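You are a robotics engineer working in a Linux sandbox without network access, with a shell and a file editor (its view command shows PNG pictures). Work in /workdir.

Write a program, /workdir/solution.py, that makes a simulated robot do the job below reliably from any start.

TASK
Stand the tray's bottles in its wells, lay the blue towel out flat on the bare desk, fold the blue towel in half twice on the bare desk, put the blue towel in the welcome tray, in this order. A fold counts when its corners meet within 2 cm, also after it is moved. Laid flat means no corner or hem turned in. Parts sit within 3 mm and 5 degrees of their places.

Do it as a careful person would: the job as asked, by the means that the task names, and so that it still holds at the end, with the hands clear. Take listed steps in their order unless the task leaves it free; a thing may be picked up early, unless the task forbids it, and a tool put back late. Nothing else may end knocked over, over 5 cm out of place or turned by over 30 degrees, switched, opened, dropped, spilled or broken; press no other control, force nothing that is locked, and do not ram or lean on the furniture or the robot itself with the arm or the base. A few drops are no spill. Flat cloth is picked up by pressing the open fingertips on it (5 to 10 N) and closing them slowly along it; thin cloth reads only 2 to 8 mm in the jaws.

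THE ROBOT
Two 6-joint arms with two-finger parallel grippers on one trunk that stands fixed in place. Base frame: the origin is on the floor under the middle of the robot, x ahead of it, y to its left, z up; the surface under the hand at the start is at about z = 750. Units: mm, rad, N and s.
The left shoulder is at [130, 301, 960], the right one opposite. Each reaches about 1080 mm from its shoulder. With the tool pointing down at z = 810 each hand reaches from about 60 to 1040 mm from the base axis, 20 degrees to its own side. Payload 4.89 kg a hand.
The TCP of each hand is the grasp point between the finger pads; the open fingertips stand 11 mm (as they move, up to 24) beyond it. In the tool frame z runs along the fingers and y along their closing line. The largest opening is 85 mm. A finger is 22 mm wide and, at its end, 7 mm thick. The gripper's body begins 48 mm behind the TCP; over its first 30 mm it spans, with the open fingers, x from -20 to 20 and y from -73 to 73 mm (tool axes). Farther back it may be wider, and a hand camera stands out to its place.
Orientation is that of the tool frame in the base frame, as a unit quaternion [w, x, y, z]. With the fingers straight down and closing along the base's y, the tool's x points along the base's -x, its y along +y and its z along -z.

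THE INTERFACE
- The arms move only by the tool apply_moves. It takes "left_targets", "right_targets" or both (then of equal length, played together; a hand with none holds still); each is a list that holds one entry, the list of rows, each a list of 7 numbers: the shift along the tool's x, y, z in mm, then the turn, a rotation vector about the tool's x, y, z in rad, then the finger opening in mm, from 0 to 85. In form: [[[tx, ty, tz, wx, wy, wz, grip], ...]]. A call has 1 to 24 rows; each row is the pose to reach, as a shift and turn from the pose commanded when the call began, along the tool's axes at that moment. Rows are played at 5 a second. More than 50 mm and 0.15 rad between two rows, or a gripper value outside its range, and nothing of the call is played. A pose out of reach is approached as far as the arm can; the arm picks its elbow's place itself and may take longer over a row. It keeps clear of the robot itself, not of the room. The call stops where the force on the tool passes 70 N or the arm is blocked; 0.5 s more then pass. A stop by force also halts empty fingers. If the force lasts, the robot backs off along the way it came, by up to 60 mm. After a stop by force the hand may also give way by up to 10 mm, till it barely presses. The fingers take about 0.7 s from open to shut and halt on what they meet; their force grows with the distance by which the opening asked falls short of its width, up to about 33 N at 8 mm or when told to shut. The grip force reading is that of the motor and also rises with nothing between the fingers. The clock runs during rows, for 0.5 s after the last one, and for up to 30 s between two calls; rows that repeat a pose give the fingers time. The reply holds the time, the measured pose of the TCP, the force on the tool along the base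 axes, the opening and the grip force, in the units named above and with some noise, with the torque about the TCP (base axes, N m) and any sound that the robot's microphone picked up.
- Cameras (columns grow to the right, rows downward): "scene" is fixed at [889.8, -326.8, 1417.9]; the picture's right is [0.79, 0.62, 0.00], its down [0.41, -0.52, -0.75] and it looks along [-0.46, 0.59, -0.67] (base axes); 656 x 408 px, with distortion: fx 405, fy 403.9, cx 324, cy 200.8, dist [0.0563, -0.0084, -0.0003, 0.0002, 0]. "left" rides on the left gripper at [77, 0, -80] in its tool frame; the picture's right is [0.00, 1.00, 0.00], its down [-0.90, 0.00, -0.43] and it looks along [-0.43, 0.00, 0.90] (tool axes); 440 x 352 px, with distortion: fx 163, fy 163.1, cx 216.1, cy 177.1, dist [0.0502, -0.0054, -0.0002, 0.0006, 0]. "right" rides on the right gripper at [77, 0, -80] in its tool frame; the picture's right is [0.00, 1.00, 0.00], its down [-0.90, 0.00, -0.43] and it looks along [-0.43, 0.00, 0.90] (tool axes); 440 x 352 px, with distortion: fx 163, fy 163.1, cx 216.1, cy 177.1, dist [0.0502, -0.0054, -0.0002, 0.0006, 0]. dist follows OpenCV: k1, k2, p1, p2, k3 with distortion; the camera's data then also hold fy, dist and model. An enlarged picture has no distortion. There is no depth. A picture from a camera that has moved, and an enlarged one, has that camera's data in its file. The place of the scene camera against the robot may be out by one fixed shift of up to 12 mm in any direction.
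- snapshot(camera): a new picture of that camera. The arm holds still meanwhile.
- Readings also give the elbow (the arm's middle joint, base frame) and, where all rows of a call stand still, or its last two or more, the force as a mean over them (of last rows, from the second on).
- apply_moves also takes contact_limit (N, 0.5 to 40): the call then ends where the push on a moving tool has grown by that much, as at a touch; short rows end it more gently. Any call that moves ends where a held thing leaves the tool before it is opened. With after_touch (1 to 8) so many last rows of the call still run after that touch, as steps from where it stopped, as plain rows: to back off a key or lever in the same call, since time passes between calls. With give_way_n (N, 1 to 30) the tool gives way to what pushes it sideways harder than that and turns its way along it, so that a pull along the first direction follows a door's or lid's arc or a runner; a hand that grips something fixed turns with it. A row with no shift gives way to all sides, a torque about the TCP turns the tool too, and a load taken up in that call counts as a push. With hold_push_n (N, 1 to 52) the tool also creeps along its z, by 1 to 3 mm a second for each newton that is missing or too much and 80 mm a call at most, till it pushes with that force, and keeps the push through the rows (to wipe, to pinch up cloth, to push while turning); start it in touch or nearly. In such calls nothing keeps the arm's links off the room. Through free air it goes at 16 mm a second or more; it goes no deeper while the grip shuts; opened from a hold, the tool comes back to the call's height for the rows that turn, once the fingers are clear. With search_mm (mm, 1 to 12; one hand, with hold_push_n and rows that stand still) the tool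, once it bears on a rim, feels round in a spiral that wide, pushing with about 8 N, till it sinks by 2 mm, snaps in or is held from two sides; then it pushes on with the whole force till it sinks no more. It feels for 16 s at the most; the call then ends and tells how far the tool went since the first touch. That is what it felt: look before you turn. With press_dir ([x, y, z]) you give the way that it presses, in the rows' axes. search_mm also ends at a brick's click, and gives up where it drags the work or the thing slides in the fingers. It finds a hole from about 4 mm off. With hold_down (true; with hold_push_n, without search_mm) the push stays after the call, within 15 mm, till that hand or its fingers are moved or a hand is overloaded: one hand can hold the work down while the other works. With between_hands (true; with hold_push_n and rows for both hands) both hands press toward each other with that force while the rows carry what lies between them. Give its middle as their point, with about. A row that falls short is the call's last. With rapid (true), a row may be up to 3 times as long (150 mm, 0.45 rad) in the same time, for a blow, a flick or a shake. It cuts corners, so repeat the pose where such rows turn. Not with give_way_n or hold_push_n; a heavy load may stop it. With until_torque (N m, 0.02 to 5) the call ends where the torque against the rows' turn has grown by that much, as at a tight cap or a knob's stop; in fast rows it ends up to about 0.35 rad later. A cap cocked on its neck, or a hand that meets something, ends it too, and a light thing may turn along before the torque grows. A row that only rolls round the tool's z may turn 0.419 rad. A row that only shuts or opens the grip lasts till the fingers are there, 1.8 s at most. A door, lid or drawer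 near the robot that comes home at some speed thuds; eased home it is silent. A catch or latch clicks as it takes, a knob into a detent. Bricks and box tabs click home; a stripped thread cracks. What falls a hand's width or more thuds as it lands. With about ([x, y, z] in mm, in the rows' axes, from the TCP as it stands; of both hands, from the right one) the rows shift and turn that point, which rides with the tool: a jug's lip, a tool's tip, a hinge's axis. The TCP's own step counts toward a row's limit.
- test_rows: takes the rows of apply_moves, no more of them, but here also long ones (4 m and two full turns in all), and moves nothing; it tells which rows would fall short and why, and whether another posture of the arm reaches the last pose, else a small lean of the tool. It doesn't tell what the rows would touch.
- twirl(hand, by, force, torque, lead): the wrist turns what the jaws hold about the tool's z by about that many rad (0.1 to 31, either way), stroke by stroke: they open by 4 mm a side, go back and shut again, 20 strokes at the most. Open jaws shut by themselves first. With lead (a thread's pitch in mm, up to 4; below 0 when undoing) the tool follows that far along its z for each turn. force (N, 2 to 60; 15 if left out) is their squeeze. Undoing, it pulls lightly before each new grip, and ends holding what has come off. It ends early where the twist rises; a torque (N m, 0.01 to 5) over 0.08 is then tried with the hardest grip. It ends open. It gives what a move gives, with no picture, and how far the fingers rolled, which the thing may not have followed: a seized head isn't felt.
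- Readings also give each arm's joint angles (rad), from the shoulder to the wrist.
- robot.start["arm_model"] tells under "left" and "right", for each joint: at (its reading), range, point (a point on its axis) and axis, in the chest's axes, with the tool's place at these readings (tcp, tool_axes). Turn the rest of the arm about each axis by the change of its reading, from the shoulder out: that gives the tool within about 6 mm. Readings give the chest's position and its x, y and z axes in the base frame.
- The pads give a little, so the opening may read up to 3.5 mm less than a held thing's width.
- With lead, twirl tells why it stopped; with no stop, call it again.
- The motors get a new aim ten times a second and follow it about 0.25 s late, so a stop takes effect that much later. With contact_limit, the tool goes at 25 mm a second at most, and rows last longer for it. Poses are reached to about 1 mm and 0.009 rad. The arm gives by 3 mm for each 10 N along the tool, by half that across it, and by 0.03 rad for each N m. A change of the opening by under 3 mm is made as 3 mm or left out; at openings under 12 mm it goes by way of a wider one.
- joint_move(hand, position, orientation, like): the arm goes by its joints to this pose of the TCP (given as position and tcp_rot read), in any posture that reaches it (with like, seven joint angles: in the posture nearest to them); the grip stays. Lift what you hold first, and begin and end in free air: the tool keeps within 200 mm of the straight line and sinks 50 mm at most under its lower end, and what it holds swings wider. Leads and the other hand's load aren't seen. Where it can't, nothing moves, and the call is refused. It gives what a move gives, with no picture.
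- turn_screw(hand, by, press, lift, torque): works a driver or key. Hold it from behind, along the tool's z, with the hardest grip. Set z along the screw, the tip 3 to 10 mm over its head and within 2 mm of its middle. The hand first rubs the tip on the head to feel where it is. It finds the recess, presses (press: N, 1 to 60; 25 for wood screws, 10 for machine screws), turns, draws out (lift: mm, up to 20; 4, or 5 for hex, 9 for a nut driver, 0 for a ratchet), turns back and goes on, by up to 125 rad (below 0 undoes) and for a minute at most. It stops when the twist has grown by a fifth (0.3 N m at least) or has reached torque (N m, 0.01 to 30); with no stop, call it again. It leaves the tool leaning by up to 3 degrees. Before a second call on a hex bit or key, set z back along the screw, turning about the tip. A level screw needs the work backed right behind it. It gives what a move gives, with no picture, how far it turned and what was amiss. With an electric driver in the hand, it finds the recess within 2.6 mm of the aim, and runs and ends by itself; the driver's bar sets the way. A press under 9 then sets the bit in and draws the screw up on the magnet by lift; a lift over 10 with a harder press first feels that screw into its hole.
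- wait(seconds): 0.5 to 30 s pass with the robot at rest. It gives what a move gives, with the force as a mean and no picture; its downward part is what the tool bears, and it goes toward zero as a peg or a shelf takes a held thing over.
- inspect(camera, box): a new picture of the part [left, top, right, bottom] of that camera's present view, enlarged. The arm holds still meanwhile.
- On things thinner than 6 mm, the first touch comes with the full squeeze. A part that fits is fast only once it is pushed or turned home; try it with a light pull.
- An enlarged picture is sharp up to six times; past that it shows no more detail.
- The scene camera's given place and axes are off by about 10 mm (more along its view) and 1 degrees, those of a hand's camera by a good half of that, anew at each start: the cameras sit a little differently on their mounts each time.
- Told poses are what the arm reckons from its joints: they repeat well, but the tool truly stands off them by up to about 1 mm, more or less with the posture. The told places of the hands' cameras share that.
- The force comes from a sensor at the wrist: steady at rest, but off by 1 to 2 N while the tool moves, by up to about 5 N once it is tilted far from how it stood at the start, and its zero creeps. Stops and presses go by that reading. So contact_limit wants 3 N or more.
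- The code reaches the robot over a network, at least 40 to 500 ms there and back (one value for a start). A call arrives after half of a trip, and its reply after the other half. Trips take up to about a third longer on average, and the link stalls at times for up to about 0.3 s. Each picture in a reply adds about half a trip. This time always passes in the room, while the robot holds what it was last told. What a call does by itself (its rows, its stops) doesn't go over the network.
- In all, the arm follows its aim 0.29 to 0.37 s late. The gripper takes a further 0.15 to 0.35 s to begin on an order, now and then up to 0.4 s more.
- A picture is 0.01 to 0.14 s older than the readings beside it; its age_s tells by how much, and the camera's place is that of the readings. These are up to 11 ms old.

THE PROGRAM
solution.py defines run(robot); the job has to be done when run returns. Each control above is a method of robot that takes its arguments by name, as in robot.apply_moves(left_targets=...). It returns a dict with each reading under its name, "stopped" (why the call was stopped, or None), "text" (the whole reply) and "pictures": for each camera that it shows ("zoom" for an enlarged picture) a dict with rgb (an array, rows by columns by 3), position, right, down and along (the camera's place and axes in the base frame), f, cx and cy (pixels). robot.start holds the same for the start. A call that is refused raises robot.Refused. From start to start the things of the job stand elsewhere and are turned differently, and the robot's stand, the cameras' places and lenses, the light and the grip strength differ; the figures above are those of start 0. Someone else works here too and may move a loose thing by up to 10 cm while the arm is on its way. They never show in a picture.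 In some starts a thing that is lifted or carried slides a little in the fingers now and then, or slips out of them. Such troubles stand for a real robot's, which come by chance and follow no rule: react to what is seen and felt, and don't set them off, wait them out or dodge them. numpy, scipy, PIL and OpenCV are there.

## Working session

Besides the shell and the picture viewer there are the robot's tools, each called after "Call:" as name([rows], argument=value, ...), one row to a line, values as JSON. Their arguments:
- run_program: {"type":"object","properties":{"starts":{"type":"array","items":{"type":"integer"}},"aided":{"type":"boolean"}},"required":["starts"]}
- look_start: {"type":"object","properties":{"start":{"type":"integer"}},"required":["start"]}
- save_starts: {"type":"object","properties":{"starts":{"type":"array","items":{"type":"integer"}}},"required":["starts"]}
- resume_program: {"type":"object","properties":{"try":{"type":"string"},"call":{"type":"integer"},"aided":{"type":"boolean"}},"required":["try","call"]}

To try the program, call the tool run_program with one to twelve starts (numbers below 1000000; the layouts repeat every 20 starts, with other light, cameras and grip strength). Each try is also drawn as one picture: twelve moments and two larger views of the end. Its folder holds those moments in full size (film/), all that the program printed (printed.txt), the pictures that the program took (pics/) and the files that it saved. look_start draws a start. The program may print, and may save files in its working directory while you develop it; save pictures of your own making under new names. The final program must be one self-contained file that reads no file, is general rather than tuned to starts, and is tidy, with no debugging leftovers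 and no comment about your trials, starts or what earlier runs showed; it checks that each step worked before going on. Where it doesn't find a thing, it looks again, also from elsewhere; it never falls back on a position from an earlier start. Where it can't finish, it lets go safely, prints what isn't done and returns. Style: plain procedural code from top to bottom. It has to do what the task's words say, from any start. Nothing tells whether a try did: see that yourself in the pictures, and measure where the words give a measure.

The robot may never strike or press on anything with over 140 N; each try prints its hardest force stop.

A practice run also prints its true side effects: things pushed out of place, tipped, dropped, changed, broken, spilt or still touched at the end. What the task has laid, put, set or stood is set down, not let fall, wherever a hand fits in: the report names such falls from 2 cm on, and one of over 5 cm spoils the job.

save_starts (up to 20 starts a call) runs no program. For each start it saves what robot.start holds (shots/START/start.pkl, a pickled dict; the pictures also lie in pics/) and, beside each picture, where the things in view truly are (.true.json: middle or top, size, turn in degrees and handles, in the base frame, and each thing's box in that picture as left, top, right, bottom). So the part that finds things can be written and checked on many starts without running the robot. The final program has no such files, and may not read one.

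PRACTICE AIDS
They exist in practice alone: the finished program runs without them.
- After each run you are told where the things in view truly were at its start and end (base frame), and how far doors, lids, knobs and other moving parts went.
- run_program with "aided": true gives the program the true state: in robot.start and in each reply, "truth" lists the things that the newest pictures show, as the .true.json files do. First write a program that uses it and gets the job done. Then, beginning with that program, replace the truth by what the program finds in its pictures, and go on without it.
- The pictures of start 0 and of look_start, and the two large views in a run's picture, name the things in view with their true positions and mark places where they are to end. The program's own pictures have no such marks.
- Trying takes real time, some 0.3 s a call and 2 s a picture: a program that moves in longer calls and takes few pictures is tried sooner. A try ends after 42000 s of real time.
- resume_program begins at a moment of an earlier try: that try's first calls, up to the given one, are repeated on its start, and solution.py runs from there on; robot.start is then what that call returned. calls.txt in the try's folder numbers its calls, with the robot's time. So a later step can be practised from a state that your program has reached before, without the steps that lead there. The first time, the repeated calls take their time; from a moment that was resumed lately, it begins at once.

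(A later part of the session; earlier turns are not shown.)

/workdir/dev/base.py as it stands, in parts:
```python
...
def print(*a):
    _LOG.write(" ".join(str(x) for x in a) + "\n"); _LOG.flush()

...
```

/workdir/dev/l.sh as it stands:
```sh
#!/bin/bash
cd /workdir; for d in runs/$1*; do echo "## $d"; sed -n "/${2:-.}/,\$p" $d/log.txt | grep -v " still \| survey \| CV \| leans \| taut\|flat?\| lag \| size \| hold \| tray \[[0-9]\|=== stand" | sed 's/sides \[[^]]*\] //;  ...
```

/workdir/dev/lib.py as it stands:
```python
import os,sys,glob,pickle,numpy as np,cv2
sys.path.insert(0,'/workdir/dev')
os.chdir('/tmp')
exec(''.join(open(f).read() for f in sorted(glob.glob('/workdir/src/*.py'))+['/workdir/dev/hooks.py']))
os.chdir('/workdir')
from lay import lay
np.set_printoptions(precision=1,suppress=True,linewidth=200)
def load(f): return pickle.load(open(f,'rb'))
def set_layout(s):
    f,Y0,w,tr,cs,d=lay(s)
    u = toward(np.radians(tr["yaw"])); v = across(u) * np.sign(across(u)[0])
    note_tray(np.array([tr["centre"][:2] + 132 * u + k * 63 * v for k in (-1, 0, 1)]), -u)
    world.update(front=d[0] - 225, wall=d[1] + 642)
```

Call:
run_program(starts=[120,126,130,131,132,134,136,137,138,139,135,129], aided=true)

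```text
start 120: the program ran to its end; ended at 505 s after 252 calls; force stops 0; side effects: none; picture: runs/076_start120/film.png
truly, at the start (base frame, mm): welcome tray middle [592.0, 103.0, 764.0], turned -86.0 degrees; mouthwash bottle middle [565.0, 206.0, 798.0], turned -86.0 degrees; mouthwash bottle middle [615.0, 138.0, 798.0], turned -86.0 degrees; mouthwash bottle middle [580.0, 63.0, 798.0], turned -86.0 degrees; blue towel middle [641.0, 472.0, 771.0], its own corners [[656.0, 516.0, 753.0], [717.0, 399.0, 753.0], [638.0, 362.0, 753.0], [549.0, 562.0, 753.0]], 29% lying open; bare desk top [665.0, 294.0, 750.0], turned -90.0 degrees; welcome tray top [590.0, 136.0, 756.0], turned -86.0 degrees
truly, at the end (base frame, mm): welcome tray middle [592.0, 103.0, 764.0], turned -86.0 degrees; mouthwash bottle middle [539.0, -33.0, 798.0], turned -77.0 degrees; mouthwash bottle middle [602.0, -28.0, 798.0], turned -80.0 degrees; mouthwash bottle middle [666.0, -23.0, 798.0], turned -93.0 degrees; blue towel middle [592.0, 153.0, 768.0], its own corners [[655.0, 244.0, 759.0], [652.0, 254.0, 777.0], [649.0, 257.0, 771.0], [656.0, 260.0, 762.0]], 26% lying open; bare desk top [665.0, 294.0, 750.0], turned -90.0 degrees; welcome tray top [590.0, 136.0, 756.0], turned -86.0 degrees; white box middle [863.0, 50.0, 825.0], turned -93.0 degrees
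Done.

start 126: the program ran to its end; ended at 1793 s after 781 calls; force stops 0; side effects: none; picture: runs/076_start126/film.png
truly, at the start (base frame, mm): welcome tray middle [629.0, 148.0, 764.0], turned -84.0 degrees; mouthwash bottle middle [598.0, 250.0, 798.0], turned -84.0 degrees; mouthwash bottle middle [650.0, 183.0, 798.0], turned -84.0 degrees; mouthwash bottle middle [618.0, 107.0, 798.0], turned -84.0 degrees; blue towel middle [717.0, 511.0, 771.0], its own corners [[723.0, 557.0, 753.0], [794.0, 447.0, 753.0], [730.0, 392.0, 758.0], [614.0, 594.0, 754.0]], 29% lying open; bare desk top [715.0, 344.0, 750.0], turned -90.0 degrees; welcome tray top [625.0, 180.0, 756.0], turned -84.0 degrees
truly, at the end (base frame, mm): welcome tray middle [629.0, 147.0, 764.0], turned -84.0 degrees; mouthwash bottle middle [579.0, 10.0, 798.0], turned -76.0 degrees; mouthwash bottle middle [643.0, 17.0, 798.0], turned -76.0 degrees; mouthwash bottle middle [706.0, 24.0, 798.0], turned -92.0 degrees; blue towel middle [633.0, 189.0, 769.0], its own corners [[691.0, 294.0, 759.0], [695.0, 284.0, 777.0], [695.0, 283.0, 771.0], [695.0, 297.0, 764.0]], 26% lying open; bare desk top [715.0, 344.0, 750.0], turned -90.0 degrees; welcome tray top [625.0, 180.0, 756.0], turned -84.0 degrees; white box middle [913.0, 100.0, 825.0], turned -93.0 degrees
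Done.

start 130: the program ran to its end; ended at 715 s after 303 calls; force stops 0; side effects: none; picture: runs/076_start130/film.png
truly, at the start (base frame, mm): welcome tray middle [641.0, 37.0, 764.0], turned -94.0 degrees; mouthwash bottle middle [628.0, 143.0, 798.0], turned -94.0 degrees; mouthwash bottle middle [668.0, 68.0, 798.0], turned -94.0 degrees; mouthwash bottle middle [623.0, -1.0, 798.0], turned -94.0 degrees; blue towel middle [680.0, 340.0, 770.0], its own corners [[684.0, 387.0, 753.0], [760.0, 283.0, 753.0], [686.0, 214.0, 756.0], [574.0, 422.0, 753.0]], 30% lying open; bare desk top [715.0, 144.0, 750.0], turned -90.0 degrees; welcome tray top [643.0, 70.0, 756.0], turned -94.0 degrees
truly, at the end (base frame, mm): welcome tray middle [640.0, 37.0, 764.0], turned -94.0 degrees; mouthwash bottle middle [567.0, -90.0, 798.0], turned -101.0 degrees; mouthwash bottle middle [630.0, -94.0, 798.0], turned -88.0 degrees; mouthwash bottle middle [694.0, -99.0, 798.0], turned -100.0 degrees; blue towel middle [639.0, 72.0, 769.0], its own corners [[686.0, 172.0, 773.0], [701.0, 169.0, 787.0], [701.0, 166.0, 793.0], [685.0, 159.0, 759.0]], 25% lying open; bare desk top [715.0, 144.0, 750.0], turned -90.0 degrees; welcome tray top [643.0, 70.0, 756.0], turned -94.0 degrees; white box middle [912.0, -100.0, 825.0], turned -93.0 degrees
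Done.

start 131: the program ran to its end; ended at 553 s after 279 calls; force stops 0; side effects: none; picture: runs/076_start131/film.png
truly, at the start (base frame, mm): welcome tray middle [497.0, -68.0, 764.0], turned -94.0 degrees; mouthwash bottle middle [484.0, 38.0, 798.0], turned -94.0 degrees; mouthwash bottle middle [524.0, -37.0, 798.0], turned -94.0 degrees; mouthwash bottle middle [479.0, -106.0, 798.0], turned -94.0 degrees; blue towel middle [510.0, 312.0, 770.0], its own corners [[518.0, 358.0, 753.0], [584.0, 251.0, 754.0], [512.0, 190.0, 762.0], [403.0, 392.0, 753.0]], 31% lying open; bare desk top [565.0, 144.0, 750.0], turned -90.0 degrees; welcome tray top [499.0, -35.0, 756.0], turned -94.0 degrees; white box middle [762.0, -100.0, 825.0], turned -93.0 degrees
truly, at the end (base frame, mm): welcome tray middle [497.0, -68.0, 764.0], turned -94.0 degrees; mouthwash bottle middle [425.0, -195.0, 798.0], turned -103.0 degrees; mouthwash bottle middle [488.0, -199.0, 798.0], turned -43.0 degrees; mouthwash bottle middle [552.0, -203.0, 798.0], turned -99.0 degrees; blue towel middle [496.0, -24.0, 768.0], its own corners [[562.0, 71.0, 759.0], [562.0, 70.0, 776.0], [559.0, 76.0, 771.0], [566.0, 81.0, 765.0]], 26% lying open; bare desk top [565.0, 144.0, 750.0], turned -90.0 degrees; welcome tray top [499.0, -35.0, 756.0], turned -94.0 degrees; white box middle [762.0, -100.0, 825.0], turned -93.0 degrees
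Done.

start 132: the program ran to its end; ended at 515 s after 258 calls; force stops 0; side effects: none; picture: runs/076_start132/film.png
truly, at the start (base frame, mm): welcome tray middle [568.0, 104.0, 764.0], turned -91.0 degrees; mouthwash bottle middle [549.0, 209.0, 798.0], turned -91.0 degrees; mouthwash bottle middle [593.0, 137.0, 798.0], turned -91.0 degrees; mouthwash bottle middle [552.0, 65.0, 798.0], turned -91.0 degrees; blue towel middle [591.0, 472.0, 771.0], its own corners [[595.0, 518.0, 753.0], [672.0, 414.0, 753.0], [604.0, 350.0, 756.0], [484.0, 551.0, 753.0]], 29% lying open; bare desk top [665.0, 294.0, 750.0], turned -90.0 degrees; welcome tray top [568.0, 137.0, 756.0], turned -91.0 degrees; white box middle [863.0, 50.0, 825.0], turned -93.0 degrees
truly, at the end (base frame, mm): welcome tray middle [568.0, 104.0, 764.0], turned -91.0 degrees; mouthwash bottle middle [501.0, -26.0, 798.0], turned -93.0 degrees; mouthwash bottle middle [566.0, -27.0, 798.0], turned -102.0 degrees; mouthwash bottle middle [629.0, -28.0, 798.0], turned -101.0 degrees; blue towel middle [572.0, 157.0, 769.0], its own corners [[635.0, 248.0, 759.0], [641.0, 254.0, 777.0], [636.0, 257.0, 771.0], [642.0, 257.0, 762.0]], 25% lying open; bare desk top [665.0, 294.0, 750.0], turned -90.0 degrees; welcome tray top [568.0, 137.0, 756.0], turned -91.0 degrees; white box middle [863.0, 50.0, 825.0], turned -93.0 degrees
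Done.

start 134: the program ran to its end; ended at 562 s after 265 calls; force stops 0; side effects: none; picture: runs/076_start134/film.png
truly, at the start (base frame, mm): welcome tray middle [607.0, 49.0, 764.0], turned -87.0 degrees; mouthwash bottle middle [582.0, 153.0, 798.0], turned -87.0 degrees; mouthwash bottle middle [630.0, 84.0, 798.0], turned -87.0 degrees; mouthwash bottle middle [594.0, 10.0, 798.0], turned -87.0 degrees; blue towel middle [632.0, 411.0, 770.0], its own corners [[643.0, 458.0, 753.0], [713.0, 347.0, 753.0], [641.0, 303.0, 756.0], [535.0, 494.0, 753.0]], 28% lying open; bare desk top [665.0, 244.0, 750.0], turned -90.0 degrees; welcome tray top [606.0, 82.0, 756.0], turned -87.0 degrees; white box middle [862.0, 0.0, 825.0], turned -93.0 degrees
truly, at the end (base frame, mm): welcome tray middle [607.0, 49.0, 764.0], turned -87.0 degrees; mouthwash bottle middle [549.0, -85.0, 798.0], turned -85.0 degrees; mouthwash bottle middle [613.0, -82.0, 798.0], turned -85.0 degrees; mouthwash bottle middle [676.0, -80.0, 798.0], turned -96.0 degrees; blue towel middle [601.0, 95.0, 769.0], its own corners [[656.0, 208.0, 764.0], [656.0, 194.0, 771.0], [654.0, 196.0, 779.0], [656.0, 196.0, 759.0]], 26% lying open; bare desk top [665.0, 244.0, 750.0], turned -90.0 degrees; welcome tray top [605.0, 82.0, 756.0], turned -87.0 degrees; white box middle [862.0, 0.0, 825.0], turned -93.0 degrees
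Done.

start 136: the program ran to its end; ended at 797 s after 339 calls; force stops 0; side effects: none; picture: runs/076_start136/film.png
truly, at the start (base frame, mm): welcome tray middle [627.0, 4.0, 764.0], turned -88.0 degrees; mouthwash bottle middle [605.0, 109.0, 798.0], turned -88.0 degrees; mouthwash bottle middle [651.0, 38.0, 798.0], turned -88.0 degrees; mouthwash bottle middle [613.0, -35.0, 798.0], turned -88.0 degrees; blue towel middle [702.0, 373.0, 771.0], its own corners [[705.0, 419.0, 753.0], [773.0, 308.0, 754.0], [709.0, 256.0, 753.0], [595.0, 458.0, 753.0]], 28% lying open; bare desk top [715.0, 194.0, 750.0], turned -90.0 degrees; welcome tray top [626.0, 37.0, 756.0], turned -88.0 degrees
truly, at the end (base frame, mm): welcome tray middle [626.0, 4.0, 764.0], turned -89.0 degrees; mouthwash bottle middle [565.0, -130.0, 798.0], turned -87.0 degrees; mouthwash bottle middle [628.0, -128.0, 798.0], turned -88.0 degrees; mouthwash bottle middle [692.0, -126.0, 798.0], turned -98.0 degrees; blue towel middle [625.0, 46.0, 769.0], its own corners [[693.0, 139.0, 759.0], [688.0, 143.0, 778.0], [691.0, 138.0, 771.0], [693.0, 153.0, 763.0]], 26% lying open; bare desk top [715.0, 194.0, 750.0], turned -90.0 degrees; welcome tray top [625.0, 37.0, 756.0], turned -89.0 degrees; white box middle [912.0, -50.0, 825.0], turned -93.0 degrees; thick USB cable middle [1020.0, 166.0, 759.0]
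Setback: the towel is no longer where it was
Setback: the towel is no longer where it was
Setback: the towel is no longer where it was
Setback: the towel is no longer where it was
Setback: the towel is no longer where it was
Setback: the towel is no longer where it was
Setback: the towel is no longer where it was
Setback: the towel is no longer where it was
Not done: put the towel in the tray

start 137: the program ran to its end; ended at 612 s after 301 calls; force stops 0; side effects: none; picture: runs/076_start137/film.png
truly, at the start (base frame, mm): welcome tray middle [580.0, 159.0, 764.0], turned 94.0 degrees; mouthwash bottle middle [607.0, 55.0, 798.0], turned 94.0 degrees; mouthwash bottle middle [557.0, 124.0, 798.0], turned 94.0 degrees; mouthwash bottle middle [592.0, 199.0, 798.0], turned 94.0 degrees; blue towel middle [618.0, 460.0, 771.0], its own corners [[625.0, 508.0, 753.0], [696.0, 398.0, 753.0], [622.0, 340.0, 755.0], [516.0, 547.0, 753.0]], 29% lying open; bare desk top [665.0, 294.0, 750.0], turned -90.0 degrees; welcome tray top [582.0, 126.0, 756.0], turned 94.0 degrees; white box middle [863.0, 50.0, 825.0], turned -93.0 degrees
truly, at the end (base frame, mm): welcome tray middle [580.0, 159.0, 764.0], turned 94.0 degrees; mouthwash bottle middle [507.0, 286.0, 798.0], turned 100.0 degrees; mouthwash bottle middle [571.0, 291.0, 798.0], turned 101.0 degrees; mouthwash bottle middle [635.0, 294.0, 798.0], turned 85.0 degrees; blue towel middle [584.0, 139.0, 769.0], its own corners [[652.0, 238.0, 759.0], [644.0, 235.0, 779.0], [650.0, 225.0, 771.0], [649.0, 251.0, 763.0]], 26% lying open; welcome tray top [582.0, 126.0, 756.0], turned 94.0 degrees; white box middle [863.0, 50.0, 825.0], turned -93.0 degrees; thick USB cable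 middle [970.0, 266.0, 759.0]
Setback: the towel is no longer where it was
Setback: the towel is no longer where it was
Setback: the towel is no longer where it was
Setback: the towel is no longer where it was
Setback: the towel is no longer where it was
Setback: the towel is no longer where it was
Setback: the towel is no longer where it was
Setback: the towel is no longer where it was
Not done: put the towel in the tray

start 138: the program ran to its end; ended at 8228 s after 2850 calls; force stops 0; side effects: none; picture: runs/076_start138/film.png
truly, at the start (base frame, mm): welcome tray middle [558.0, -6.0, 764.0], turned 93.0 degrees; mouthwash bottle middle [583.0, -110.0, 798.0], turned 93.0 degrees; mouthwash bottle middle [534.0, -40.0, 798.0], turned 93.0 degrees; mouthwash bottle middle [571.0, 34.0, 798.0], turned 93.0 degrees; blue towel middle [585.0, 377.0, 771.0], its own corners [[588.0, 424.0, 753.0], [656.0, 312.0, 753.0], [591.0, 261.0, 754.0], [476.0, 460.0, 753.0]], 28% lying open; bare desk top [615.0, 194.0, 750.0], turned -90.0 degrees; welcome tray top [559.0, -39.0, 756.0], turned 93.0 degrees; white box middle [812.0, -50.0, 825.0], turned -93.0 degrees
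truly, at the end (base frame, mm): welcome tray middle [558.0, -6.0, 764.0], turned 93.0 degrees; mouthwash bottle middle [486.0, 121.0, 798.0], turned 98.0 degrees; mouthwash bottle middle [550.0, 125.0, 798.0], turned 98.0 degrees; mouthwash bottle middle [614.0, 128.0, 798.0], turned 84.0 degrees; blue towel middle [565.0, 433.0, 754.0], its own corners [[423.0, 632.0, 753.0], [413.0, 243.0, 754.0], [707.0, 233.0, 753.0], [705.0, 593.0, 753.0]], 96% lying open; bare desk top [615.0, 194.0, 750.0], turned -90.0 degrees; welcome tray top [559.0, -39.0, 756.0], turned 93.0 degrees
Setback: the towel does not lie flat
Setback: the towel does not lie flat
Setback: the towel does not lie flat
Setback: the towel does not lie flat
Not done: lay the towel out flat, fold the towel twice, put the towel in the tray

start 139: the program ran to its end; ended at 640 s after 291 calls; force stops 0; side effects: none; picture: runs/076_start139/film.png
truly, at the start (base frame, mm): welcome tray middle [532.0, 152.0, 764.0], turned -93.0 degrees; mouthwash bottle middle [517.0, 258.0, 798.0], turned -93.0 degrees; mouthwash bottle middle [559.0, 184.0, 798.0], turned -93.0 degrees; mouthwash bottle middle [515.0, 114.0, 798.0], turned -93.0 degrees; blue towel middle [585.0, 527.0, 771.0], its own corners [[588.0, 574.0, 753.0], [656.0, 462.0, 753.0], [591.0, 411.0, 754.0], [476.0, 610.0, 753.0]], 28% lying open; bare desk top [615.0, 344.0, 750.0], turned -90.0 degrees; welcome tray top [534.0, 185.0, 756.0], turned -93.0 degrees; white box middle [813.0, 100.0, 825.0], turned -93.0 degrees
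truly, at the end (base frame, mm): welcome tray middle [532.0, 152.0, 764.0], turned -93.0 degrees; mouthwash bottle middle [462.0, 23.0, 798.0], turned -97.0 degrees; mouthwash bottle middle [526.0, 21.0, 798.0], turned -97.0 degrees; mouthwash bottle middle [589.0, 18.0, 798.0], turned -97.0 degrees; blue towel middle [527.0, 204.0, 768.0], its own corners [[595.0, 305.0, 760.0], [583.0, 306.0, 765.0], [591.0, 302.0, 777.0], [592.0, 293.0, 759.0]], 26% lying open; bare desk top [615.0, 344.0, 750.0], turned -90.0 degrees; welcome tray top [534.0, 185.0, 756.0], turned -93.0 degrees; white box middle [813.0, 100.0, 825.0], turned -93.0 degrees
Done.

start 135: the program ran to its end; ended at 1962 s after 781 calls; force stops 0; side effects: none; picture: runs/076_start135/film.png
truly, at the start (base frame, mm): welcome tray middle [552.0, 69.0, 764.0], turned -93.0 degrees; mouthwash bottle middle [537.0, 175.0, 798.0], turned -93.0 degrees; mouthwash bottle middle [579.0, 101.0, 798.0], turned -93.0 degrees; mouthwash bottle middle [536.0, 31.0, 798.0], turned -93.0 degrees; blue towel middle [599.0, 383.0, 770.0], its own corners [[608.0, 431.0, 753.0], [671.0, 322.0, 754.0], [608.0, 260.0, 757.0], [505.0, 478.0, 753.0]], 31% lying open; bare desk top [615.0, 194.0, 750.0], turned -90.0 degrees; welcome tray top [554.0, 102.0, 756.0], turned -93.0 degrees
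truly, at the end (base frame, mm): welcome tray middle [551.0, 69.0, 764.0], turned -92.0 degrees; mouthwash bottle middle [481.0, -60.0, 798.0], turned -159.0 degrees; mouthwash bottle middle [545.0, -63.0, 798.0], turned -84.0 degrees; mouthwash bottle middle [609.0, -65.0, 798.0], turned -100.0 degrees; blue towel middle [550.0, 118.0, 768.0], its own corners [[613.0, 221.0, 771.0], [619.0, 221.0, 762.0], [617.0, 205.0, 759.0], [615.0, 216.0, 776.0]], 27% lying open; bare desk top [615.0, 194.0, 750.0], turned -90.0 degrees; welcome tray top [552.0, 102.0, 756.0], turned -92.0 degrees; white box middle [812.0, -50.0, 825.0], turned -93.0 degrees
Done.

start 129: the program ran to its end; ended at 553 s after 256 calls; force stops 0; side effects: none; picture: runs/076_start129/film.png
truly, at the start (base frame, mm): welcome tray middle [634.0, 104.0, 764.0], turned -85.0 degrees; mouthwash bottle middle [605.0, 207.0, 798.0], turned -85.0 degrees; mouthwash bottle middle [656.0, 140.0, 798.0], turned -85.0 degrees; mouthwash bottle middle [623.0, 64.0, 798.0], turned -85.0 degrees; blue towel middle [661.0, 470.0, 770.0], its own corners [[664.0, 518.0, 753.0], [737.0, 417.0, 754.0], [690.0, 352.0, 753.0], [551.0, 549.0, 754.0]], 31% lying open; bare desk top [715.0, 294.0, 750.0], turned -90.0 degrees; welcome tray top [631.0, 137.0, 756.0], turned -85.0 degrees
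truly, at the end (base frame, mm): welcome tray middle [634.0, 104.0, 764.0], turned -85.0 degrees; mouthwash bottle middle [582.0, -32.0, 798.0], turned -80.0 degrees; mouthwash bottle middle [646.0, -27.0, 798.0], turned -78.0 degrees; mouthwash bottle middle [709.0, -21.0, 798.0], turned -93.0 degrees; blue towel middle [631.0, 149.0, 768.0], its own corners [[685.0, 262.0, 765.0], [685.0, 255.0, 772.0], [684.0, 252.0, 778.0], [686.0, 249.0, 759.0]], 27% lying open; bare desk top [715.0, 294.0, 750.0], turned -90.0 degrees; welcome tray top [631.0, 137.0, 756.0], turned -85.0 degrees; white box middle [913.0, 50.0, 825.0], turned -93.0 degrees
Done.
```

```bash
cd /workdir; grep "survey\|spread\|drag\|draw out\|flat?\|trouble\|SETBACK" runs/076_start138/log.txt | cut -c1-130 | head -70
```

```text
155 survey 33 open 0.28 top 821 [[196,218,753],[264,106,753],[199,55,754],[84,254,753]]
155 flat? [213. 120. 220. 124.] 45 0.285
155 spread False 61 [[197,79],[102,265]] stalls 0
162 flat? [213. 120. 220. 124.] 45 0.285
227 survey 101 open 0.86 top 790 [[21,397,753],[82,4,753],[265,38,761],[286,397,790]]
227 flat? [397. 234. 377. 277.] 12 0.857
227 spread True 961 [[46,382],[105,20]] stalls 0
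234 flat? [397. 234. 377. 277.] 12 0.857
285 survey 113 open 0.96 top 784 [[22,425,753],[22,36,754],[316,33,753],[311,396,783]]
285 flat? [390. 296. 377. 298.] 11 0.962
285 spread True 975 [[46,407],[46,47]] stalls 0
292 flat? [390. 296. 377. 298.] 11 0.962
342 survey 113 open 0.95 top 785 [[23,423,753],[22,35,754],[315,29,753],[311,392,783]]
342 flat? [378. 298. 389. 295.] 9 0.96
342 spread True 974 [[46,405],[46,46]] stalls 1
349 flat? [378. 298. 389. 295.] 9 0.96
399 survey 114 open 0.96 top 783 [[24,422,753],[22,32,754],[315,26,753],[312,389,782]]
399 flat? [376. 299. 391. 295.] 10 0.965
399 spread True 976 [[47,405],[46,43]] stalls 2
408 flat? [376. 299. 391. 295.] 10 0.965
461 survey 102 open 0.88 top 774 [[270,423,766],[277,33,772],[41,26,753],[40,392,758]]
461 flat? [366. 269. 403. 262.] 9 0.866
461 spread False 836 [[83,378],[66,37]] stalls 3
468 flat? [366. 269. 403. 262.] 9 0.866
524 survey 105 open 0.89 top 782 [[65,451,753],[40,55,757],[312,38,782],[250,391,766]]
524 flat? [409. 229. 397. 286.] 10 0.89
524 spread True 914 [[86,433],[64,66]] stalls 4
531 flat? [409. 229. 397. 286.] 10 0.89
586 survey 113 open 0.97 top 770 [[26,427,753],[21,35,754],[317,31,753],[311,393,753]]
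586 flat? [394. 296. 368. 285.] 12 0.963
586 spread False 666 [[293,41],[264,387]] stalls 5
592 flat? [394. 296. 368. 285.] 12 0.963
651 survey 114 open 0.96 top 773 [[50,447,753],[31,50,757],[326,43,753],[330,396,753]]
651 flat? [370. 274. 398. 297.] 21 0.967
651 draw out
655 flat? [370. 274. 398. 297.] 21 0.967
688 survey 47 open 0.4 top 783 [[166,437,753],[171,169,753],[196,44,753],[276,274,753]]
688 flat? [413.  40. 429.  91.] 69 0.399
688 spread False 191 [[200,27],[162,425]] stalls 0
694 flat? [413.  40. 429.  91.] 69 0.399
751 survey 63 open 0.54 top 779 [[292,505,756],[101,168,755],[301,63,768],[99,322,755]]
751 flat? [215. 258. 481. 203.] 35 0.537
751 drag [[101,166],[317,330]]
756 flat? [215. 258. 481. 203.] 35 0.537
783 survey 58 open 0.5 top 790 [[289,502,758],[304,364,783],[241,91,763],[98,322,755]]
783 flat? [286.  32. 430. 271.] 42 0.497
783 spread False -119 [[272,96],[304,358]] stalls 0
790 flat? [286.  32. 430. 271.] 42 0.497
839 survey 66 open 0.57 top 779 [[266,463,760],[353,327,753],[363,42,753],[87,240,756]]
839 flat? [294.  66. 428. 286.] 49 0.562
839 spread False 343 [[324,52],[328,310]] stalls 0
846 flat? [294.  66. 428. 286.] 49 0.562
900 survey 98 open 0.88 top 772 [[-15,304,691],[327,316,754],[330,29,755],[-18,16,749]]
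900 flat? [347. 288. 336. 286.] 8 0.835
900 drag [[332,27],[110,375]]
903 flat? [347. 288. 336. 286.] 8 0.835
926 survey 57 open 0.52 top 785 [[-18,296,704],[331,304,763],[79,431,756],[-44,145,764]]
929 survey 59 open 0.52 top 785 [[-18,296,704],[331,304,763],[79,431,756],[-44,145,764]]
929 flat? [420. 272. 324.  63.] 35 0.5
929 drag [[-17,80],[140,55]]
932 flat? [420. 272. 324.  63.] 35 0.5
952 survey 64 open 0.54 top 787 [[-10,140,753],[314,342,760],[30,313,754],[96,68,784]]
952 flat? [406. 276. 187. 181.] 40 0.541
952 spread False 234 [[51,300],[107,21]] stalls 0
958 flat? [406. 276. 187. 181.] 40 0.541
1014 survey 115 open 0.97 top 795 [[62,-3,753],[26,392,754],[322,412,758],[324,76,795]]
1014 flat? [397. 281. 365. 298.] 22 0.977
1014 spread True 966 [[50,377],[85,12]] stalls 0
1021 flat? [397. 281. 365. 298.] 22 0.977
1071 survey 112 open 0.95 top 799 [[22,38,753],[22,425,753],[314,428,758],[284,101,799]]
```

```bash
cd /workdir && cat dev/surveys.py | head -20; grep "survey" runs/076_start138/log.txt | awk '$3>108' | cut -c1-110 | sed -n 1,200p | awk 'NR%3==1'; python3 - <<'E'
import glob,pickle
fs=sorted(glob.glob('/workdir/runs/076_start138/*_l.pkl'),key=lambda f:int(f.split('/')[-1].split('_')[0]))
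out=[]
for f in fs:
    pic,tr,hd,w=pickle.load(open(f,'rb'))
    t=[t for t in tr if 'own_corners' in t]
    if t and t[0]['lies_open']>0.93 and pic['position'][2]>1100: out.append(f)
print(len(out))
open('/tmp/fl','w').write(' '.join(out[:6]+out[8::8][:6]))
E
python3 dev/sv.py view/a.png 4 $(cat /tmp/fl)
```

```text
import sys,glob,pickle
for d in sys.argv[2:]:
    n=0
    for f in sorted(glob.glob(d+'/*_l.pkl')):
        pic,tr,hd,w=pickle.load(open(f,'rb'))
        if 'wall' in w and hd['left']['p'][2]>1060 and n<int(sys.argv[1]): print(f); n+=1
285 survey 113 open 0.96 top 784 [[22,425,753],[22,36,754],[316,33,753],[311,396,783]]
586 survey 113 open 0.97 top 770 [[26,427,753],[21,35,754],[317,31,753],[311,393,753]]
1071 survey 112 open 0.95 top 799 [[22,38,753],[22,425,753],[314,428,758],[284,101,799]]
1309 survey 112 open 0.95 top 797 [[23,37,753],[24,424,753],[316,427,753],[277,101,797]]
2324 survey 114 open 0.98 top 773 [[338,30,753],[332,421,753],[36,416,754],[44,61,753]]
2610 survey 111 open 0.95 top 772 [[32,421,753],[23,34,753],[313,23,753],[318,378,757]]
2788 survey 113 open 0.97 top 772 [[330,422,755],[337,33,753],[41,25,755],[41,381,757]]
2955 survey 113 open 0.97 top 774 [[51,446,753],[35,50,757],[331,47,753],[275,404,753]]
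3474 survey 113 open 0.98 top 770 [[29,430,753],[21,39,757],[316,31,753],[315,392,753]]
4122 survey 112 open 0.94 top 810 [[34,424,756],[21,38,755],[317,25,753],[294,361,810]]
4302 survey 113 open 0.95 top 778 [[61,448,753],[46,51,758],[339,39,753],[264,359,769]]
4594 survey 114 open 0.96 top 782 [[34,417,753],[44,18,756],[337,32,756],[264,374,782]]
4757 survey 109 open 0.92 top 781 [[331,421,754],[267,45,768],[44,25,753],[42,392,761]]
4943 survey 114 open 0.96 top 803 [[45,437,753],[29,40,756],[325,36,753],[308,381,803]]
5236 survey 114 open 0.96 top 789 [[26,424,753],[22,34,758],[317,28,753],[307,393,786]]
5909 survey 111 open 0.96 top 773 [[350,31,758],[315,419,762],[21,398,753],[63,42,753]]
6092 survey 114 open 0.98 top 769 [[341,33,753],[329,423,753],[35,416,753],[45,52,753]]
6268 survey 114 open 0.99 top 769 [[339,29,753],[331,421,755],[35,416,753],[44,52,753]]
6453 survey 112 open 0.96 top 777 [[49,-45,753],[36,348,755],[330,354,754],[265,50,763]]
6735 survey 112 open 0.96 top 771 [[29,425,753],[26,35,753],[318,32,753],[314,388,753]]
6973 survey 113 open 0.96 top 772 [[51,445,753],[32,49,755],[327,41,753],[281,397,753]]
7458 survey 113 open 0.97 top 771 [[26,422,753],[23,32,755],[317,26,753],[313,382,753]]
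7944 survey 113 open 0.96 top 773 [[29,428,753],[22,39,755],[317,32,753],[309,392,753]]
8111 survey 113 open 0.97 top 772 [[332,423,757],[341,34,753],[46,25,756],[46,387,767]]
68
```

View /workdir/view/a.png

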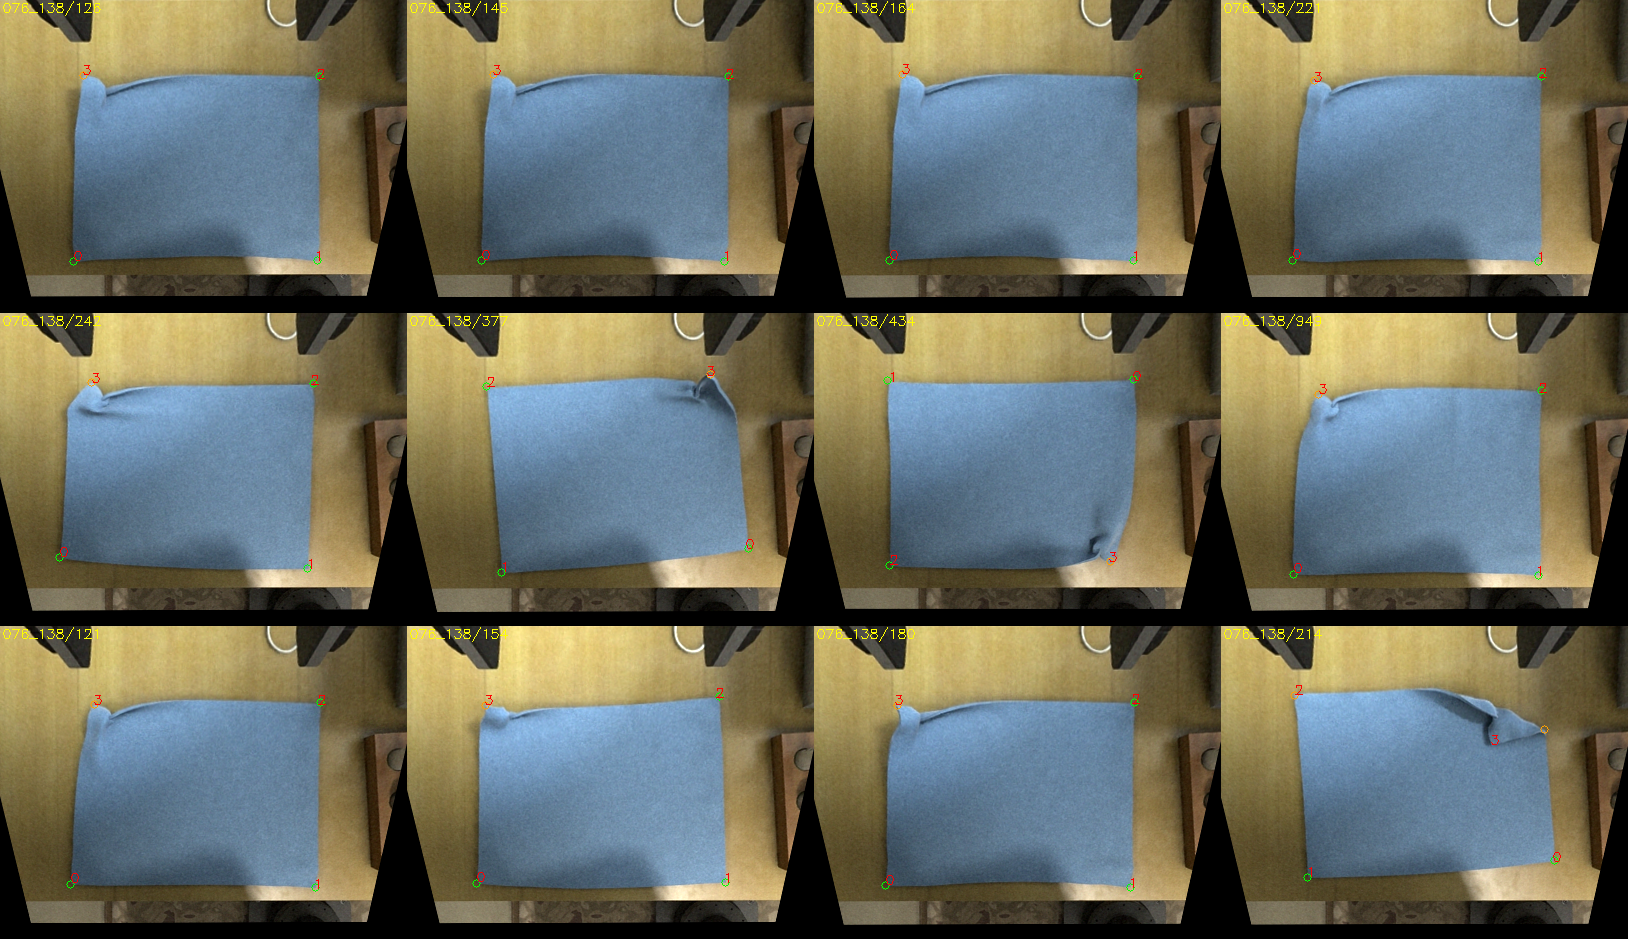

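```bash
cd /workdir && for s in 126 135; do echo "## $s"; grep "survey\|spread\|drag\|draw out\|trouble\|SETBACK\|===\|STACK\|FOLD" runs/076_start$s/log.txt | sed -n '/=== lay/,$p' | grep -v "=== stand" | cut -c1-125 | awk '!(/survey/ && prev ~ /===/){print} {prev=$0}' | head -64; done; grep -n "pinch\|taut" runs/076_start138/log.txt | head -8 | cut -c1-160
```

```text
## 126
128 === lay_out_flat 82
135 drag [[239,69],[140,55]]
158 survey 42 open 0.36 top 813 [[237,213,753],[167,-3,756],[147,24,754],[128,276,754]]
158 spread False 109 [[146,287],[157,29]] stalls 0
225 survey 81 open 0.7 top 795 [[39,277,753],[276,17,754],[406,82,755],[296,426,753]]
225 drag [[320,0],[140,55]]
250 survey 86 open 0.75 top 792 [[45,267,753],[121,25,758],[376,43,754],[294,426,753]]
250 spread False 138 [[71,264],[138,43]] stalls 0
289 trouble the towel slipped out of the jaws l[90,278,1090]o=1.1 r[85,34,1089]o=6.5
305 survey 48 open 0.41 top 794 [[44,85,755],[267,15,756],[262,42,753],[54,327,782]]
305 spread False 524 [[34,313],[64,104]] stalls 0
362 survey 80 open 0.72 top 770 [[316,20,760],[-13,55,684],[-33,213,734],[354,221,757]]
362 drag [[315,20],[110,363]]
403 survey 59 open 0.54 top 781 [[67,440,753],[-45,87,708],[-27,206,753],[285,359,753]]
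403 drag [[-1,91],[140,55]]
427 survey 57 open 0.49 top 790 [[14,289,753],[74,-7,753],[107,33,759],[247,362,753]]
427 spread False 179 [[38,278],[127,48]] stalls 0
485 survey 79 open 0.67 top 787 [[321,345,758],[213,21,760],[141,42,753],[30,290,755]]
485 drag [[337,122],[140,55]]
511 survey 50 open 0.4 top 820 [[288,172,757],[207,1,753],[96,6,753],[46,290,755]]
511 drag [[286,170],[118,289]]
539 survey 39 open 0.33 top 808 [[143,324,756],[196,6,762],[91,37,753],[42,291,755]]
539 spread False 151 [[116,46],[125,308]] stalls 1
592 survey 91 open 0.75 top 804 [[297,334,755],[189,23,769],[36,-17,764],[88,351,755]]
592 drag [[51,-26],[140,55]]
620 survey 89 open 0.73 top 805 [[312,332,756],[175,33,759],[95,-13,782],[88,351,755]]
620 drag [[89,-28],[140,55]]
645 survey 86 open 0.73 top 805 [[379,305,753],[152,36,758],[181,104,786],[88,351,755]]
645 spread False 176 [[103,329],[158,34]] stalls 0
711 survey 70 open 0.6 top 794 [[66,313,755],[314,42,756],[360,99,753],[308,395,768]]
711 drag [[66,313],[140,55]]
739 survey 50 open 0.43 top 790 [[111,14,753],[307,47,754],[356,129,753],[119,297,756]]
739 spread False 2 [[237,206],[129,32]] stalls 1
794 survey 51 open 0.44 top 792 [[307,32,764],[1,215,754],[134,147,753],[149,272,770]]
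794 drag [[322,44],[140,55]]
820 survey 47 open 0.41 top 792 [[127,43,753],[-3,235,755],[108,138,753],[152,253,768]]
820 spread False 150 [[20,237],[147,61]] stalls 2
890 survey 98 open 0.84 top 778 [[322,70,755],[321,359,761],[27,364,754],[27,67,753]]
890 spread False 930 [[51,349],[50,30]] stalls 0
944 survey 101 open 0.88 top 770 [[46,70,759],[40,375,753],[337,375,753],[332,80,767]]
944 spread False 920 [[65,360],[67,40]] stalls 0
998 survey 100 open 0.86 top 775 [[337,67,758],[335,373,753],[39,380,756],[42,85,753]]
998 spread False 920 [[63,366],[61,50]] stalls 1
1054 survey 102 open 0.89 top 771 [[40,68,759],[38,373,753],[335,372,753],[322,77,767]]
1054 spread False 924 [[62,358],[59,38]] stalls 2
1112 survey 101 open 0.88 top 774 [[343,74,754],[342,378,753],[46,385,756],[48,88,753]]
1112 spread False 918 [[70,371],[67,51]] stalls 3
1173 survey 102 open 0.88 top 770 [[44,73,759],[42,378,753],[339,374,753],[326,78,767]]
1173 spread False 294 [[57,47],[60,360]] stalls 4
1229 survey 101 open 0.86 top 772 [[328,61,753],[323,372,762],[29,375,756],[34,78,753]]
1229 drag [[302,22],[140,55]]
1249 survey 66 open 0.58 top 793 [[171,67,770],[318,287,761],[43,362,756],[43,79,753]]
1249 spread False -10 [[292,281],[137,44]] stalls 5
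1306 survey 101 open 0.87 top 771 [[315,74,753],[313,363,759],[19,377,756],[19,75,753]]
1306 draw out
1341 survey 56 open 0.48 top 787 [[77,471,761],[281,172,753],[82,111,753],[70,177,775]]
1341 spread False 847 [[101,460],[101,89]] stalls 0
1398 survey 52 open 0.47 top 797 [[297,420,772],[54,136,758],[327,26,759],[245,238,753]]
1398 spread False 472 [[200,326],[80,136]] stalls 1
1455 survey 77 open 0.66 top 781 [[170,358,759],[262,33,758],[50,57,753],[28,325,753]]
1455 spread False 391 [[54,312],[71,75]] stalls 0
1525 survey 117 open 1.0 top 762 [[36,426,753],[31,29,754],[320,27,762],[332,418,755]]
1525 === first_fold 644
1565 === second_fold 663
## 135
237 === lay_out_flat 133
246 spread False 41 [[216,44],[131,251]] stalls 0
313 survey 71 open 0.59 top 796 [[49,239,753],[208,52,753],[260,39,778],[279,419,763]]
313 spread False 480 [[75,244],[252,64]] stalls 0
376 survey 68 open 0.6 top 772 [[284,495,760],[50,181,753],[278,11,763],[78,332,753]]
376 drag [[48,181],[281,309]]
402 survey 54 open 0.46 top 799 [[264,491,753],[271,334,799],[225,70,754],[78,332,753]]
402 spread False -100 [[261,74],[278,341]] stalls 1
455 survey 93 open 0.82 top 774 [[-23,307,709],[270,327,762],[264,34,759],[-20,11,740]]
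455 drag [[-4,307],[293,375]]
484 survey 55 open 0.47 top 789 [[297,453,753],[304,341,758],[242,59,760],[80,271,753]]
484 spread False 6 [[267,65],[297,427]] stalls 0
544 survey 55 open 0.47 top 797 [[310,430,765],[64,135,753],[280,52,797],[62,270,753]]
544 drag [[60,271],[140,55]]
570 survey 47 open 0.4 top 796 [[61,291,757],[58,121,755],[282,46,796],[118,9,754]]
570 spread False 115 [[171,300],[132,29]] stalls 1
630 survey 92 open 0.8 top 775 [[206,299,762],[62,446,754],[-26,167,730],[303,29,774]]
630 spread False 574 [[80,425],[25,175]] stalls 2
696 survey 99 open 0.88 top 762 [[-21,292,679],[310,340,761],[342,54,753],[-25,-1,711]]
696 drag [[341,52],[110,363]]
724 survey 57 open 0.51 top 779 [[-17,284,687],[323,323,761],[82,424,755],[-34,82,678]]
724 drag [[-4,63],[140,55]]
750 survey 63 open 0.53 top 785 [[-6,89,754],[286,354,760],[25,302,753],[57,7,753]]
750 spread False 193 [[44,290],[136,35]] stalls 0
808 survey 66 open 0.56 top 801 [[140,80,754],[42,299,754],[312,360,776],[193,38,782]]
808 drag [[41,300],[140,55]]
837 survey 44 open 0.37 top 802 [[135,57,753],[96,41,762],[148,297,753],[189,38,775]]
837 spread False 22 [[216,255],[119,51]] stalls 1
899 survey 87 open 0.77 top 773 [[-22,79,705],[280,22,764],[229,307,768],[-9,333,752]]
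899 drag [[307,30],[110,382]]
929 survey 53 open 0.47 top 785 [[-51,126,707],[95,367,781],[234,301,758],[0,348,753]]
929 drag [[-5,110],[140,55]]
952 survey 55 open 0.47 top 803 [[70,3,784],[22,314,753],[222,278,758],[22,146,753]]
952 spread False 58 [[260,306],[134,32]] stalls 2
1007 survey 58 open 0.49 top 784 [[266,-6,770],[80,285,756],[281,352,760],[143,150,753]]
1007 drag [[78,285],[140,55]]
1038 survey 54 open 0.45 top 788 [[266,-6,770],[107,16,753],[197,284,753],[135,145,752]]
1038 spread False 96 [[225,301],[123,36]] stalls 3
1103 survey 88 open 0.75 top 776 [[-13,213,753],[313,15,767],[186,269,758],[132,473,753]]
1103 spread False 407 [[145,448],[25,214]] stalls 4
1174 survey 93 open 0.81 top 769 [[256,41,759],[-21,5,729],[-13,301,699],[276,328,769]]
1174 drag [[-7,303],[290,378]]
1198 survey 61 open 0.53 top 787 [[198,94,759],[72,295,755],[296,454,753],[333,329,773]]
1198 spread False 26 [[228,83],[294,423]] stalls 5
1263 survey 58 open 0.51 top 776 [[347,72,776],[93,304,755],[307,505,759],[101,208,753]]
1263 draw out
1301 survey 56 open 0.48 top 784 [[206,165,753],[90,243,755],[147,468,762],[144,137,753]]
1301 spread False 207 [[149,84],[153,442]] stalls 0
1366 survey 44 open 0.37 top 789 [[121,22,789],[183,191,763],[278,433,757],[290,98,763]]
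1366 spread False 184 [[134,20],[290,409]] stalls 1
1429 survey 64 open 0.55 top 783 [[282,13,776],[102,364,754],[342,477,754],[85,189,753]]
1429 drag [[83,189],[302,311]]
1459 survey 44 open 0.39 top 800 [[354,71,753],[162,387,754],[348,459,756],[333,354,767]]
1459 drag [[352,72],[140,55]]
1498 survey 44 open 0.38 top 797 [[137,0,753],[189,349,756],[377,297,755],[291,200,763]]
1498 spread False 50 [[347,306],[134,15]] stalls 0
1558 survey 49 open 0.43 top 782 [[305,23,756],[68,331,754],[325,414,753],[189,275,767]]
1558 spread False 749 [[95,332],[273,50]] stalls 1
1620 survey 109 open 0.93 top 783 [[317,10,756],[337,400,753],[43,412,753],[67,20,753]]
1620 spread True 957 [[68,399],[88,35]] stalls 0
1678 survey 114 open 0.99 top 760 [[316,24,754],[315,422,753],[22,417,753],[23,32,755]]
1678 === first_fold 649
1722 === second_fold 665
1731 FOLD1 call 668 len 398 widths [142, 151, 146] sides [400, 142, 403, 140] area 0.497 top-bottom [1, -7] [-3, -5] z [3, 3,
27:177 pinch l[98,271,785]o=6.5 r[197,79,798]o=41.5
28:189 pinch l[98,271,785]o=6.5 r[197,79,786]o=6.5
29:205 taut 209 l[90,375,1090]o=5.4 r[87,40,1090]o=6.1 open 0.1 top 1081 [[90,386,792],[135,23,850],[100,44,1050],[86,428,1062]]
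36:247 pinch l[47,383,782]o=5.1 r[104,20,798]o=36.0
37:258 pinch l[47,382,782]o=5.1 r[104,20,781]o=5.4
38:263 taut 367 l[90,409,1090]o=5.1 r[87,38,1089]o=5.1 open 0.14 top 1078 [[83,426,1048],[83,34,1047],[108,35,813],[127,379,819]]
44:306 pinch l[45,407,781]o=6.1 r[46,47,797]o=36.4
46:315 pinch l[45,407,781]o=5.4 r[46,47,780]o=4.1
```

```bash
cd /workdir && for s in 136 137; do sed -n '/=== even_out_in_tray/,$p' runs/076_start$s/log.txt | grep "STACK\|still\|SETBACK\|in tray" | cut -c1-140 | head -16; done; dev/l.sh 076_start130 "=== first" 140
```

```text
614 in tray [[-103.0, -67.0], [99.0, -74.0], [109.0, 70.0], [-89.0, 69.0]]
619 STACK [-26, -4] true [[4, 4], [4, -2], [-16, -1], [-28, -4]] z [3, 9, 15, 21] XY 33 3D 38
622 still 6
632 STACK [-20, -2] true [[-9, -2], [3, -2], [-17, -2], [-21, -3]] z [3, 8, 15, 21] XY 24 3D 27
635 still 8
646 STACK [-12, 0] true [[-10, -2], [3, -2], [-13, -1], [-14, 0]] z [3, 7, 15, 21] XY 17 3D 22
649 still 11
659 STACK [-12, 1] true [[-11, -2], [3, -2], [-13, 0], [-13, 1]] z [3, 7, 15, 21] XY 16 3D 21
662 still 15
672 STACK [-7, 2] true [[-12, -2], [2, -3], [-13, 0], [-8, 2]] z [3, 7, 15, 22] XY 15 3D 20
675 still 29
675 SETBACK the towel is no longer where it was l[197,-26,876]o=0.0 r[-89,-771,1059]o=85.3
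683 in tray [[106.0, 71.0], [-80.0, 71.0], [-82.0, -71.0], [114.0, -68.0]]
688 STACK [-7, 2] true [[-12, -2], [2, -3], [-13, 0], [-7, 3]] z [3, 7, 15, 22] XY 15 3D 20
692 still 31
692 SETBACK the towel is no longer where it was l[198,-26,875]o=0.0 r[-89,-771,1059]o=50.5
453 in tray [[-113.0, -69.0], [86.0, -69.0], [102.0, 64.0], [-115.0, 76.0]]
457 STACK [-40, 0] true [[-7, -2], [2, -1], [-25, -1], [-43, 0]] z [3, 9, 15, 21] XY 45 3D 47
460 still 18
469 STACK [-33, -1] true [[-11, -3], [2, -1], [-24, -2], [-34, -1]] z [3, 8, 16, 22] XY 36 3D 39
472 still 18
481 STACK [-23, 2] true [[-11, -3], [2, 0], [-24, -2], [-25, 1]] z [3, 8, 15, 22] XY 27 3D 30
483 still 17
492 STACK [-13, 4] true [[-11, -3], [2, 0], [-24, -1], [-15, 4]] z [3, 8, 15, 22] XY 26 3D 27
495 still 21
495 SETBACK the towel is no longer where it was l[162,-164,867]o=50.4 r[-41,-972,1059]o=85.2
502 in tray [[-113.0, -70.0], [80.0, -69.0], [82.0, 69.0], [-120.0, 74.0]]
507 STACK [-13, 4] true [[-11, -3], [2, -1], [-24, -1], [-15, 4]] z [3, 8, 15, 22] XY 26 3D 27
510 still 24
510 SETBACK the towel is no longer where it was l[163,-164,868]o=50.4 r[-41,-972,1059]o=50.4
516 in tray [[-113.0, -70.0], [80.0, -69.0], [81.0, 69.0], [-121.0, 74.0]]
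521 STACK [-13, 4] true [[-11, -3], [2, -1], [-24, 0], [-15, 4]] z [3, 8, 15, 22] XY 26 3D 27
## runs/076_start130
407 === first_fold 170
448 === second_fold 187
457 FOLD1 call 190 len 402 widths [145, 149, 145] area 0.500 top-bottom [8, -9] [16, -22] z [3, 3, 9, 15]
467 pinch l[147,80,779]o=8.0
478 === even_out_on_desk 199
481 FOLD2 call 201 len 203 widths [150, 148, 151] area 0.252 along [8, -8, -7, 7] across [-19, 4, 13, 3] XY 35 3D 40 z [3, 13, 22, 32]
486 STACK [-10, 8] true [[-7, 31], [9, 7], [7, -2], [-6, 9]] z [3, 13, 22, 32] XY 35 3D 40
497 top layer l[155,380,793]o=3.6 [-0.6, -0.1, 4.3]
511 STACK [-6, -1] true [[-7, 32], [9, 7], [7, -1], [-5, 2]] z [2, 11, 21, 28] XY 35 3D 40
522 top layer l[173,381,792]o=8.0 [-0.2, 1.3, 4.5]
536 STACK [-11, -4] true [[-11, 26], [-18, 7], [8, -3], [-6, -5]] z [3, 4, 22, 33] XY 35 3D 43
548 top layer l[172,376,791]o=8.0 [-0.7, 0.4, 5.2]
562 STACK [-6, -3] true [[-7, 23], [-19, 2], [8, -2], [-3, -1]] z [3, 7, 21, 31] XY 29 3D 37
574 top layer l[170,377,790]o=10.4 [0.4, 1.0, 3.3]
588 STACK [-10, -2] true [[-7, 23], [-23, 5], [7, -1], [-6, -2]] z [3, 8, 20, 32] XY 30 3D 38
599 top layer l[171,374,791]o=10.8 [0.1, 1.3, 5.3]
614 STACK [-6, -2] true [[-4, 18], [-18, 2], [9, -2], [-1, -1]] z [3, 11, 24, 34] XY 27 3D 36
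633 === put_in_tray 262
640 FOLD2 call 265 len 200 widths [152, 152, 150] area 0.253 along [3, 16, -12, -7] across [-24, -1, 11, 15] XY 40 3D 44 z [3, 7, 14, 22]
651 fold gripped l[136,226,787]o=8.8 open 0.25 top 787 [[196,385,757],[209,413,765],[212,404,774],[174,399,753]] SPREAD 44
672 === even_out_in_tray 280
682 TRAY call 283 len 203 widths [155, 149, 146] area 0.251 along [-3, -1, -2, 6] across [-14, 1, 6, 7] XY 23 3D 45 z [9, 20, 43, 47]
682 in tray [[-96.0, -69.0], [99.0, -60.0], [90.0, 84.0], [-105.0, 69.0]]
686 STACK [-20, -5] true [[1, 14], [-2, -1], [-1, -6], [-9, -7]] z [3, 14, 37, 41] XY 23 3D 45
696 stroked l[162,-73,798]o=50.4 [0.4, -1.2, 1.4]
698 STACK [-6, 2] true [[-6, 10], [4, 0], [6, -4], [3, -1]] z [3, 13, 33, 42] XY 18 3D 41
714 TRAY call 302 len 201 widths [155, 148, 151] area 0.252 along [7, -6, -2, 1] across [-9, -7, 8, 8] XY 19 3D 38 z [9, 23, 37, 43]
714 in tray [[82.0, 95.0], [-105.0, 67.0], [-82.0, -77.0], [109.0, -55.0]]
```

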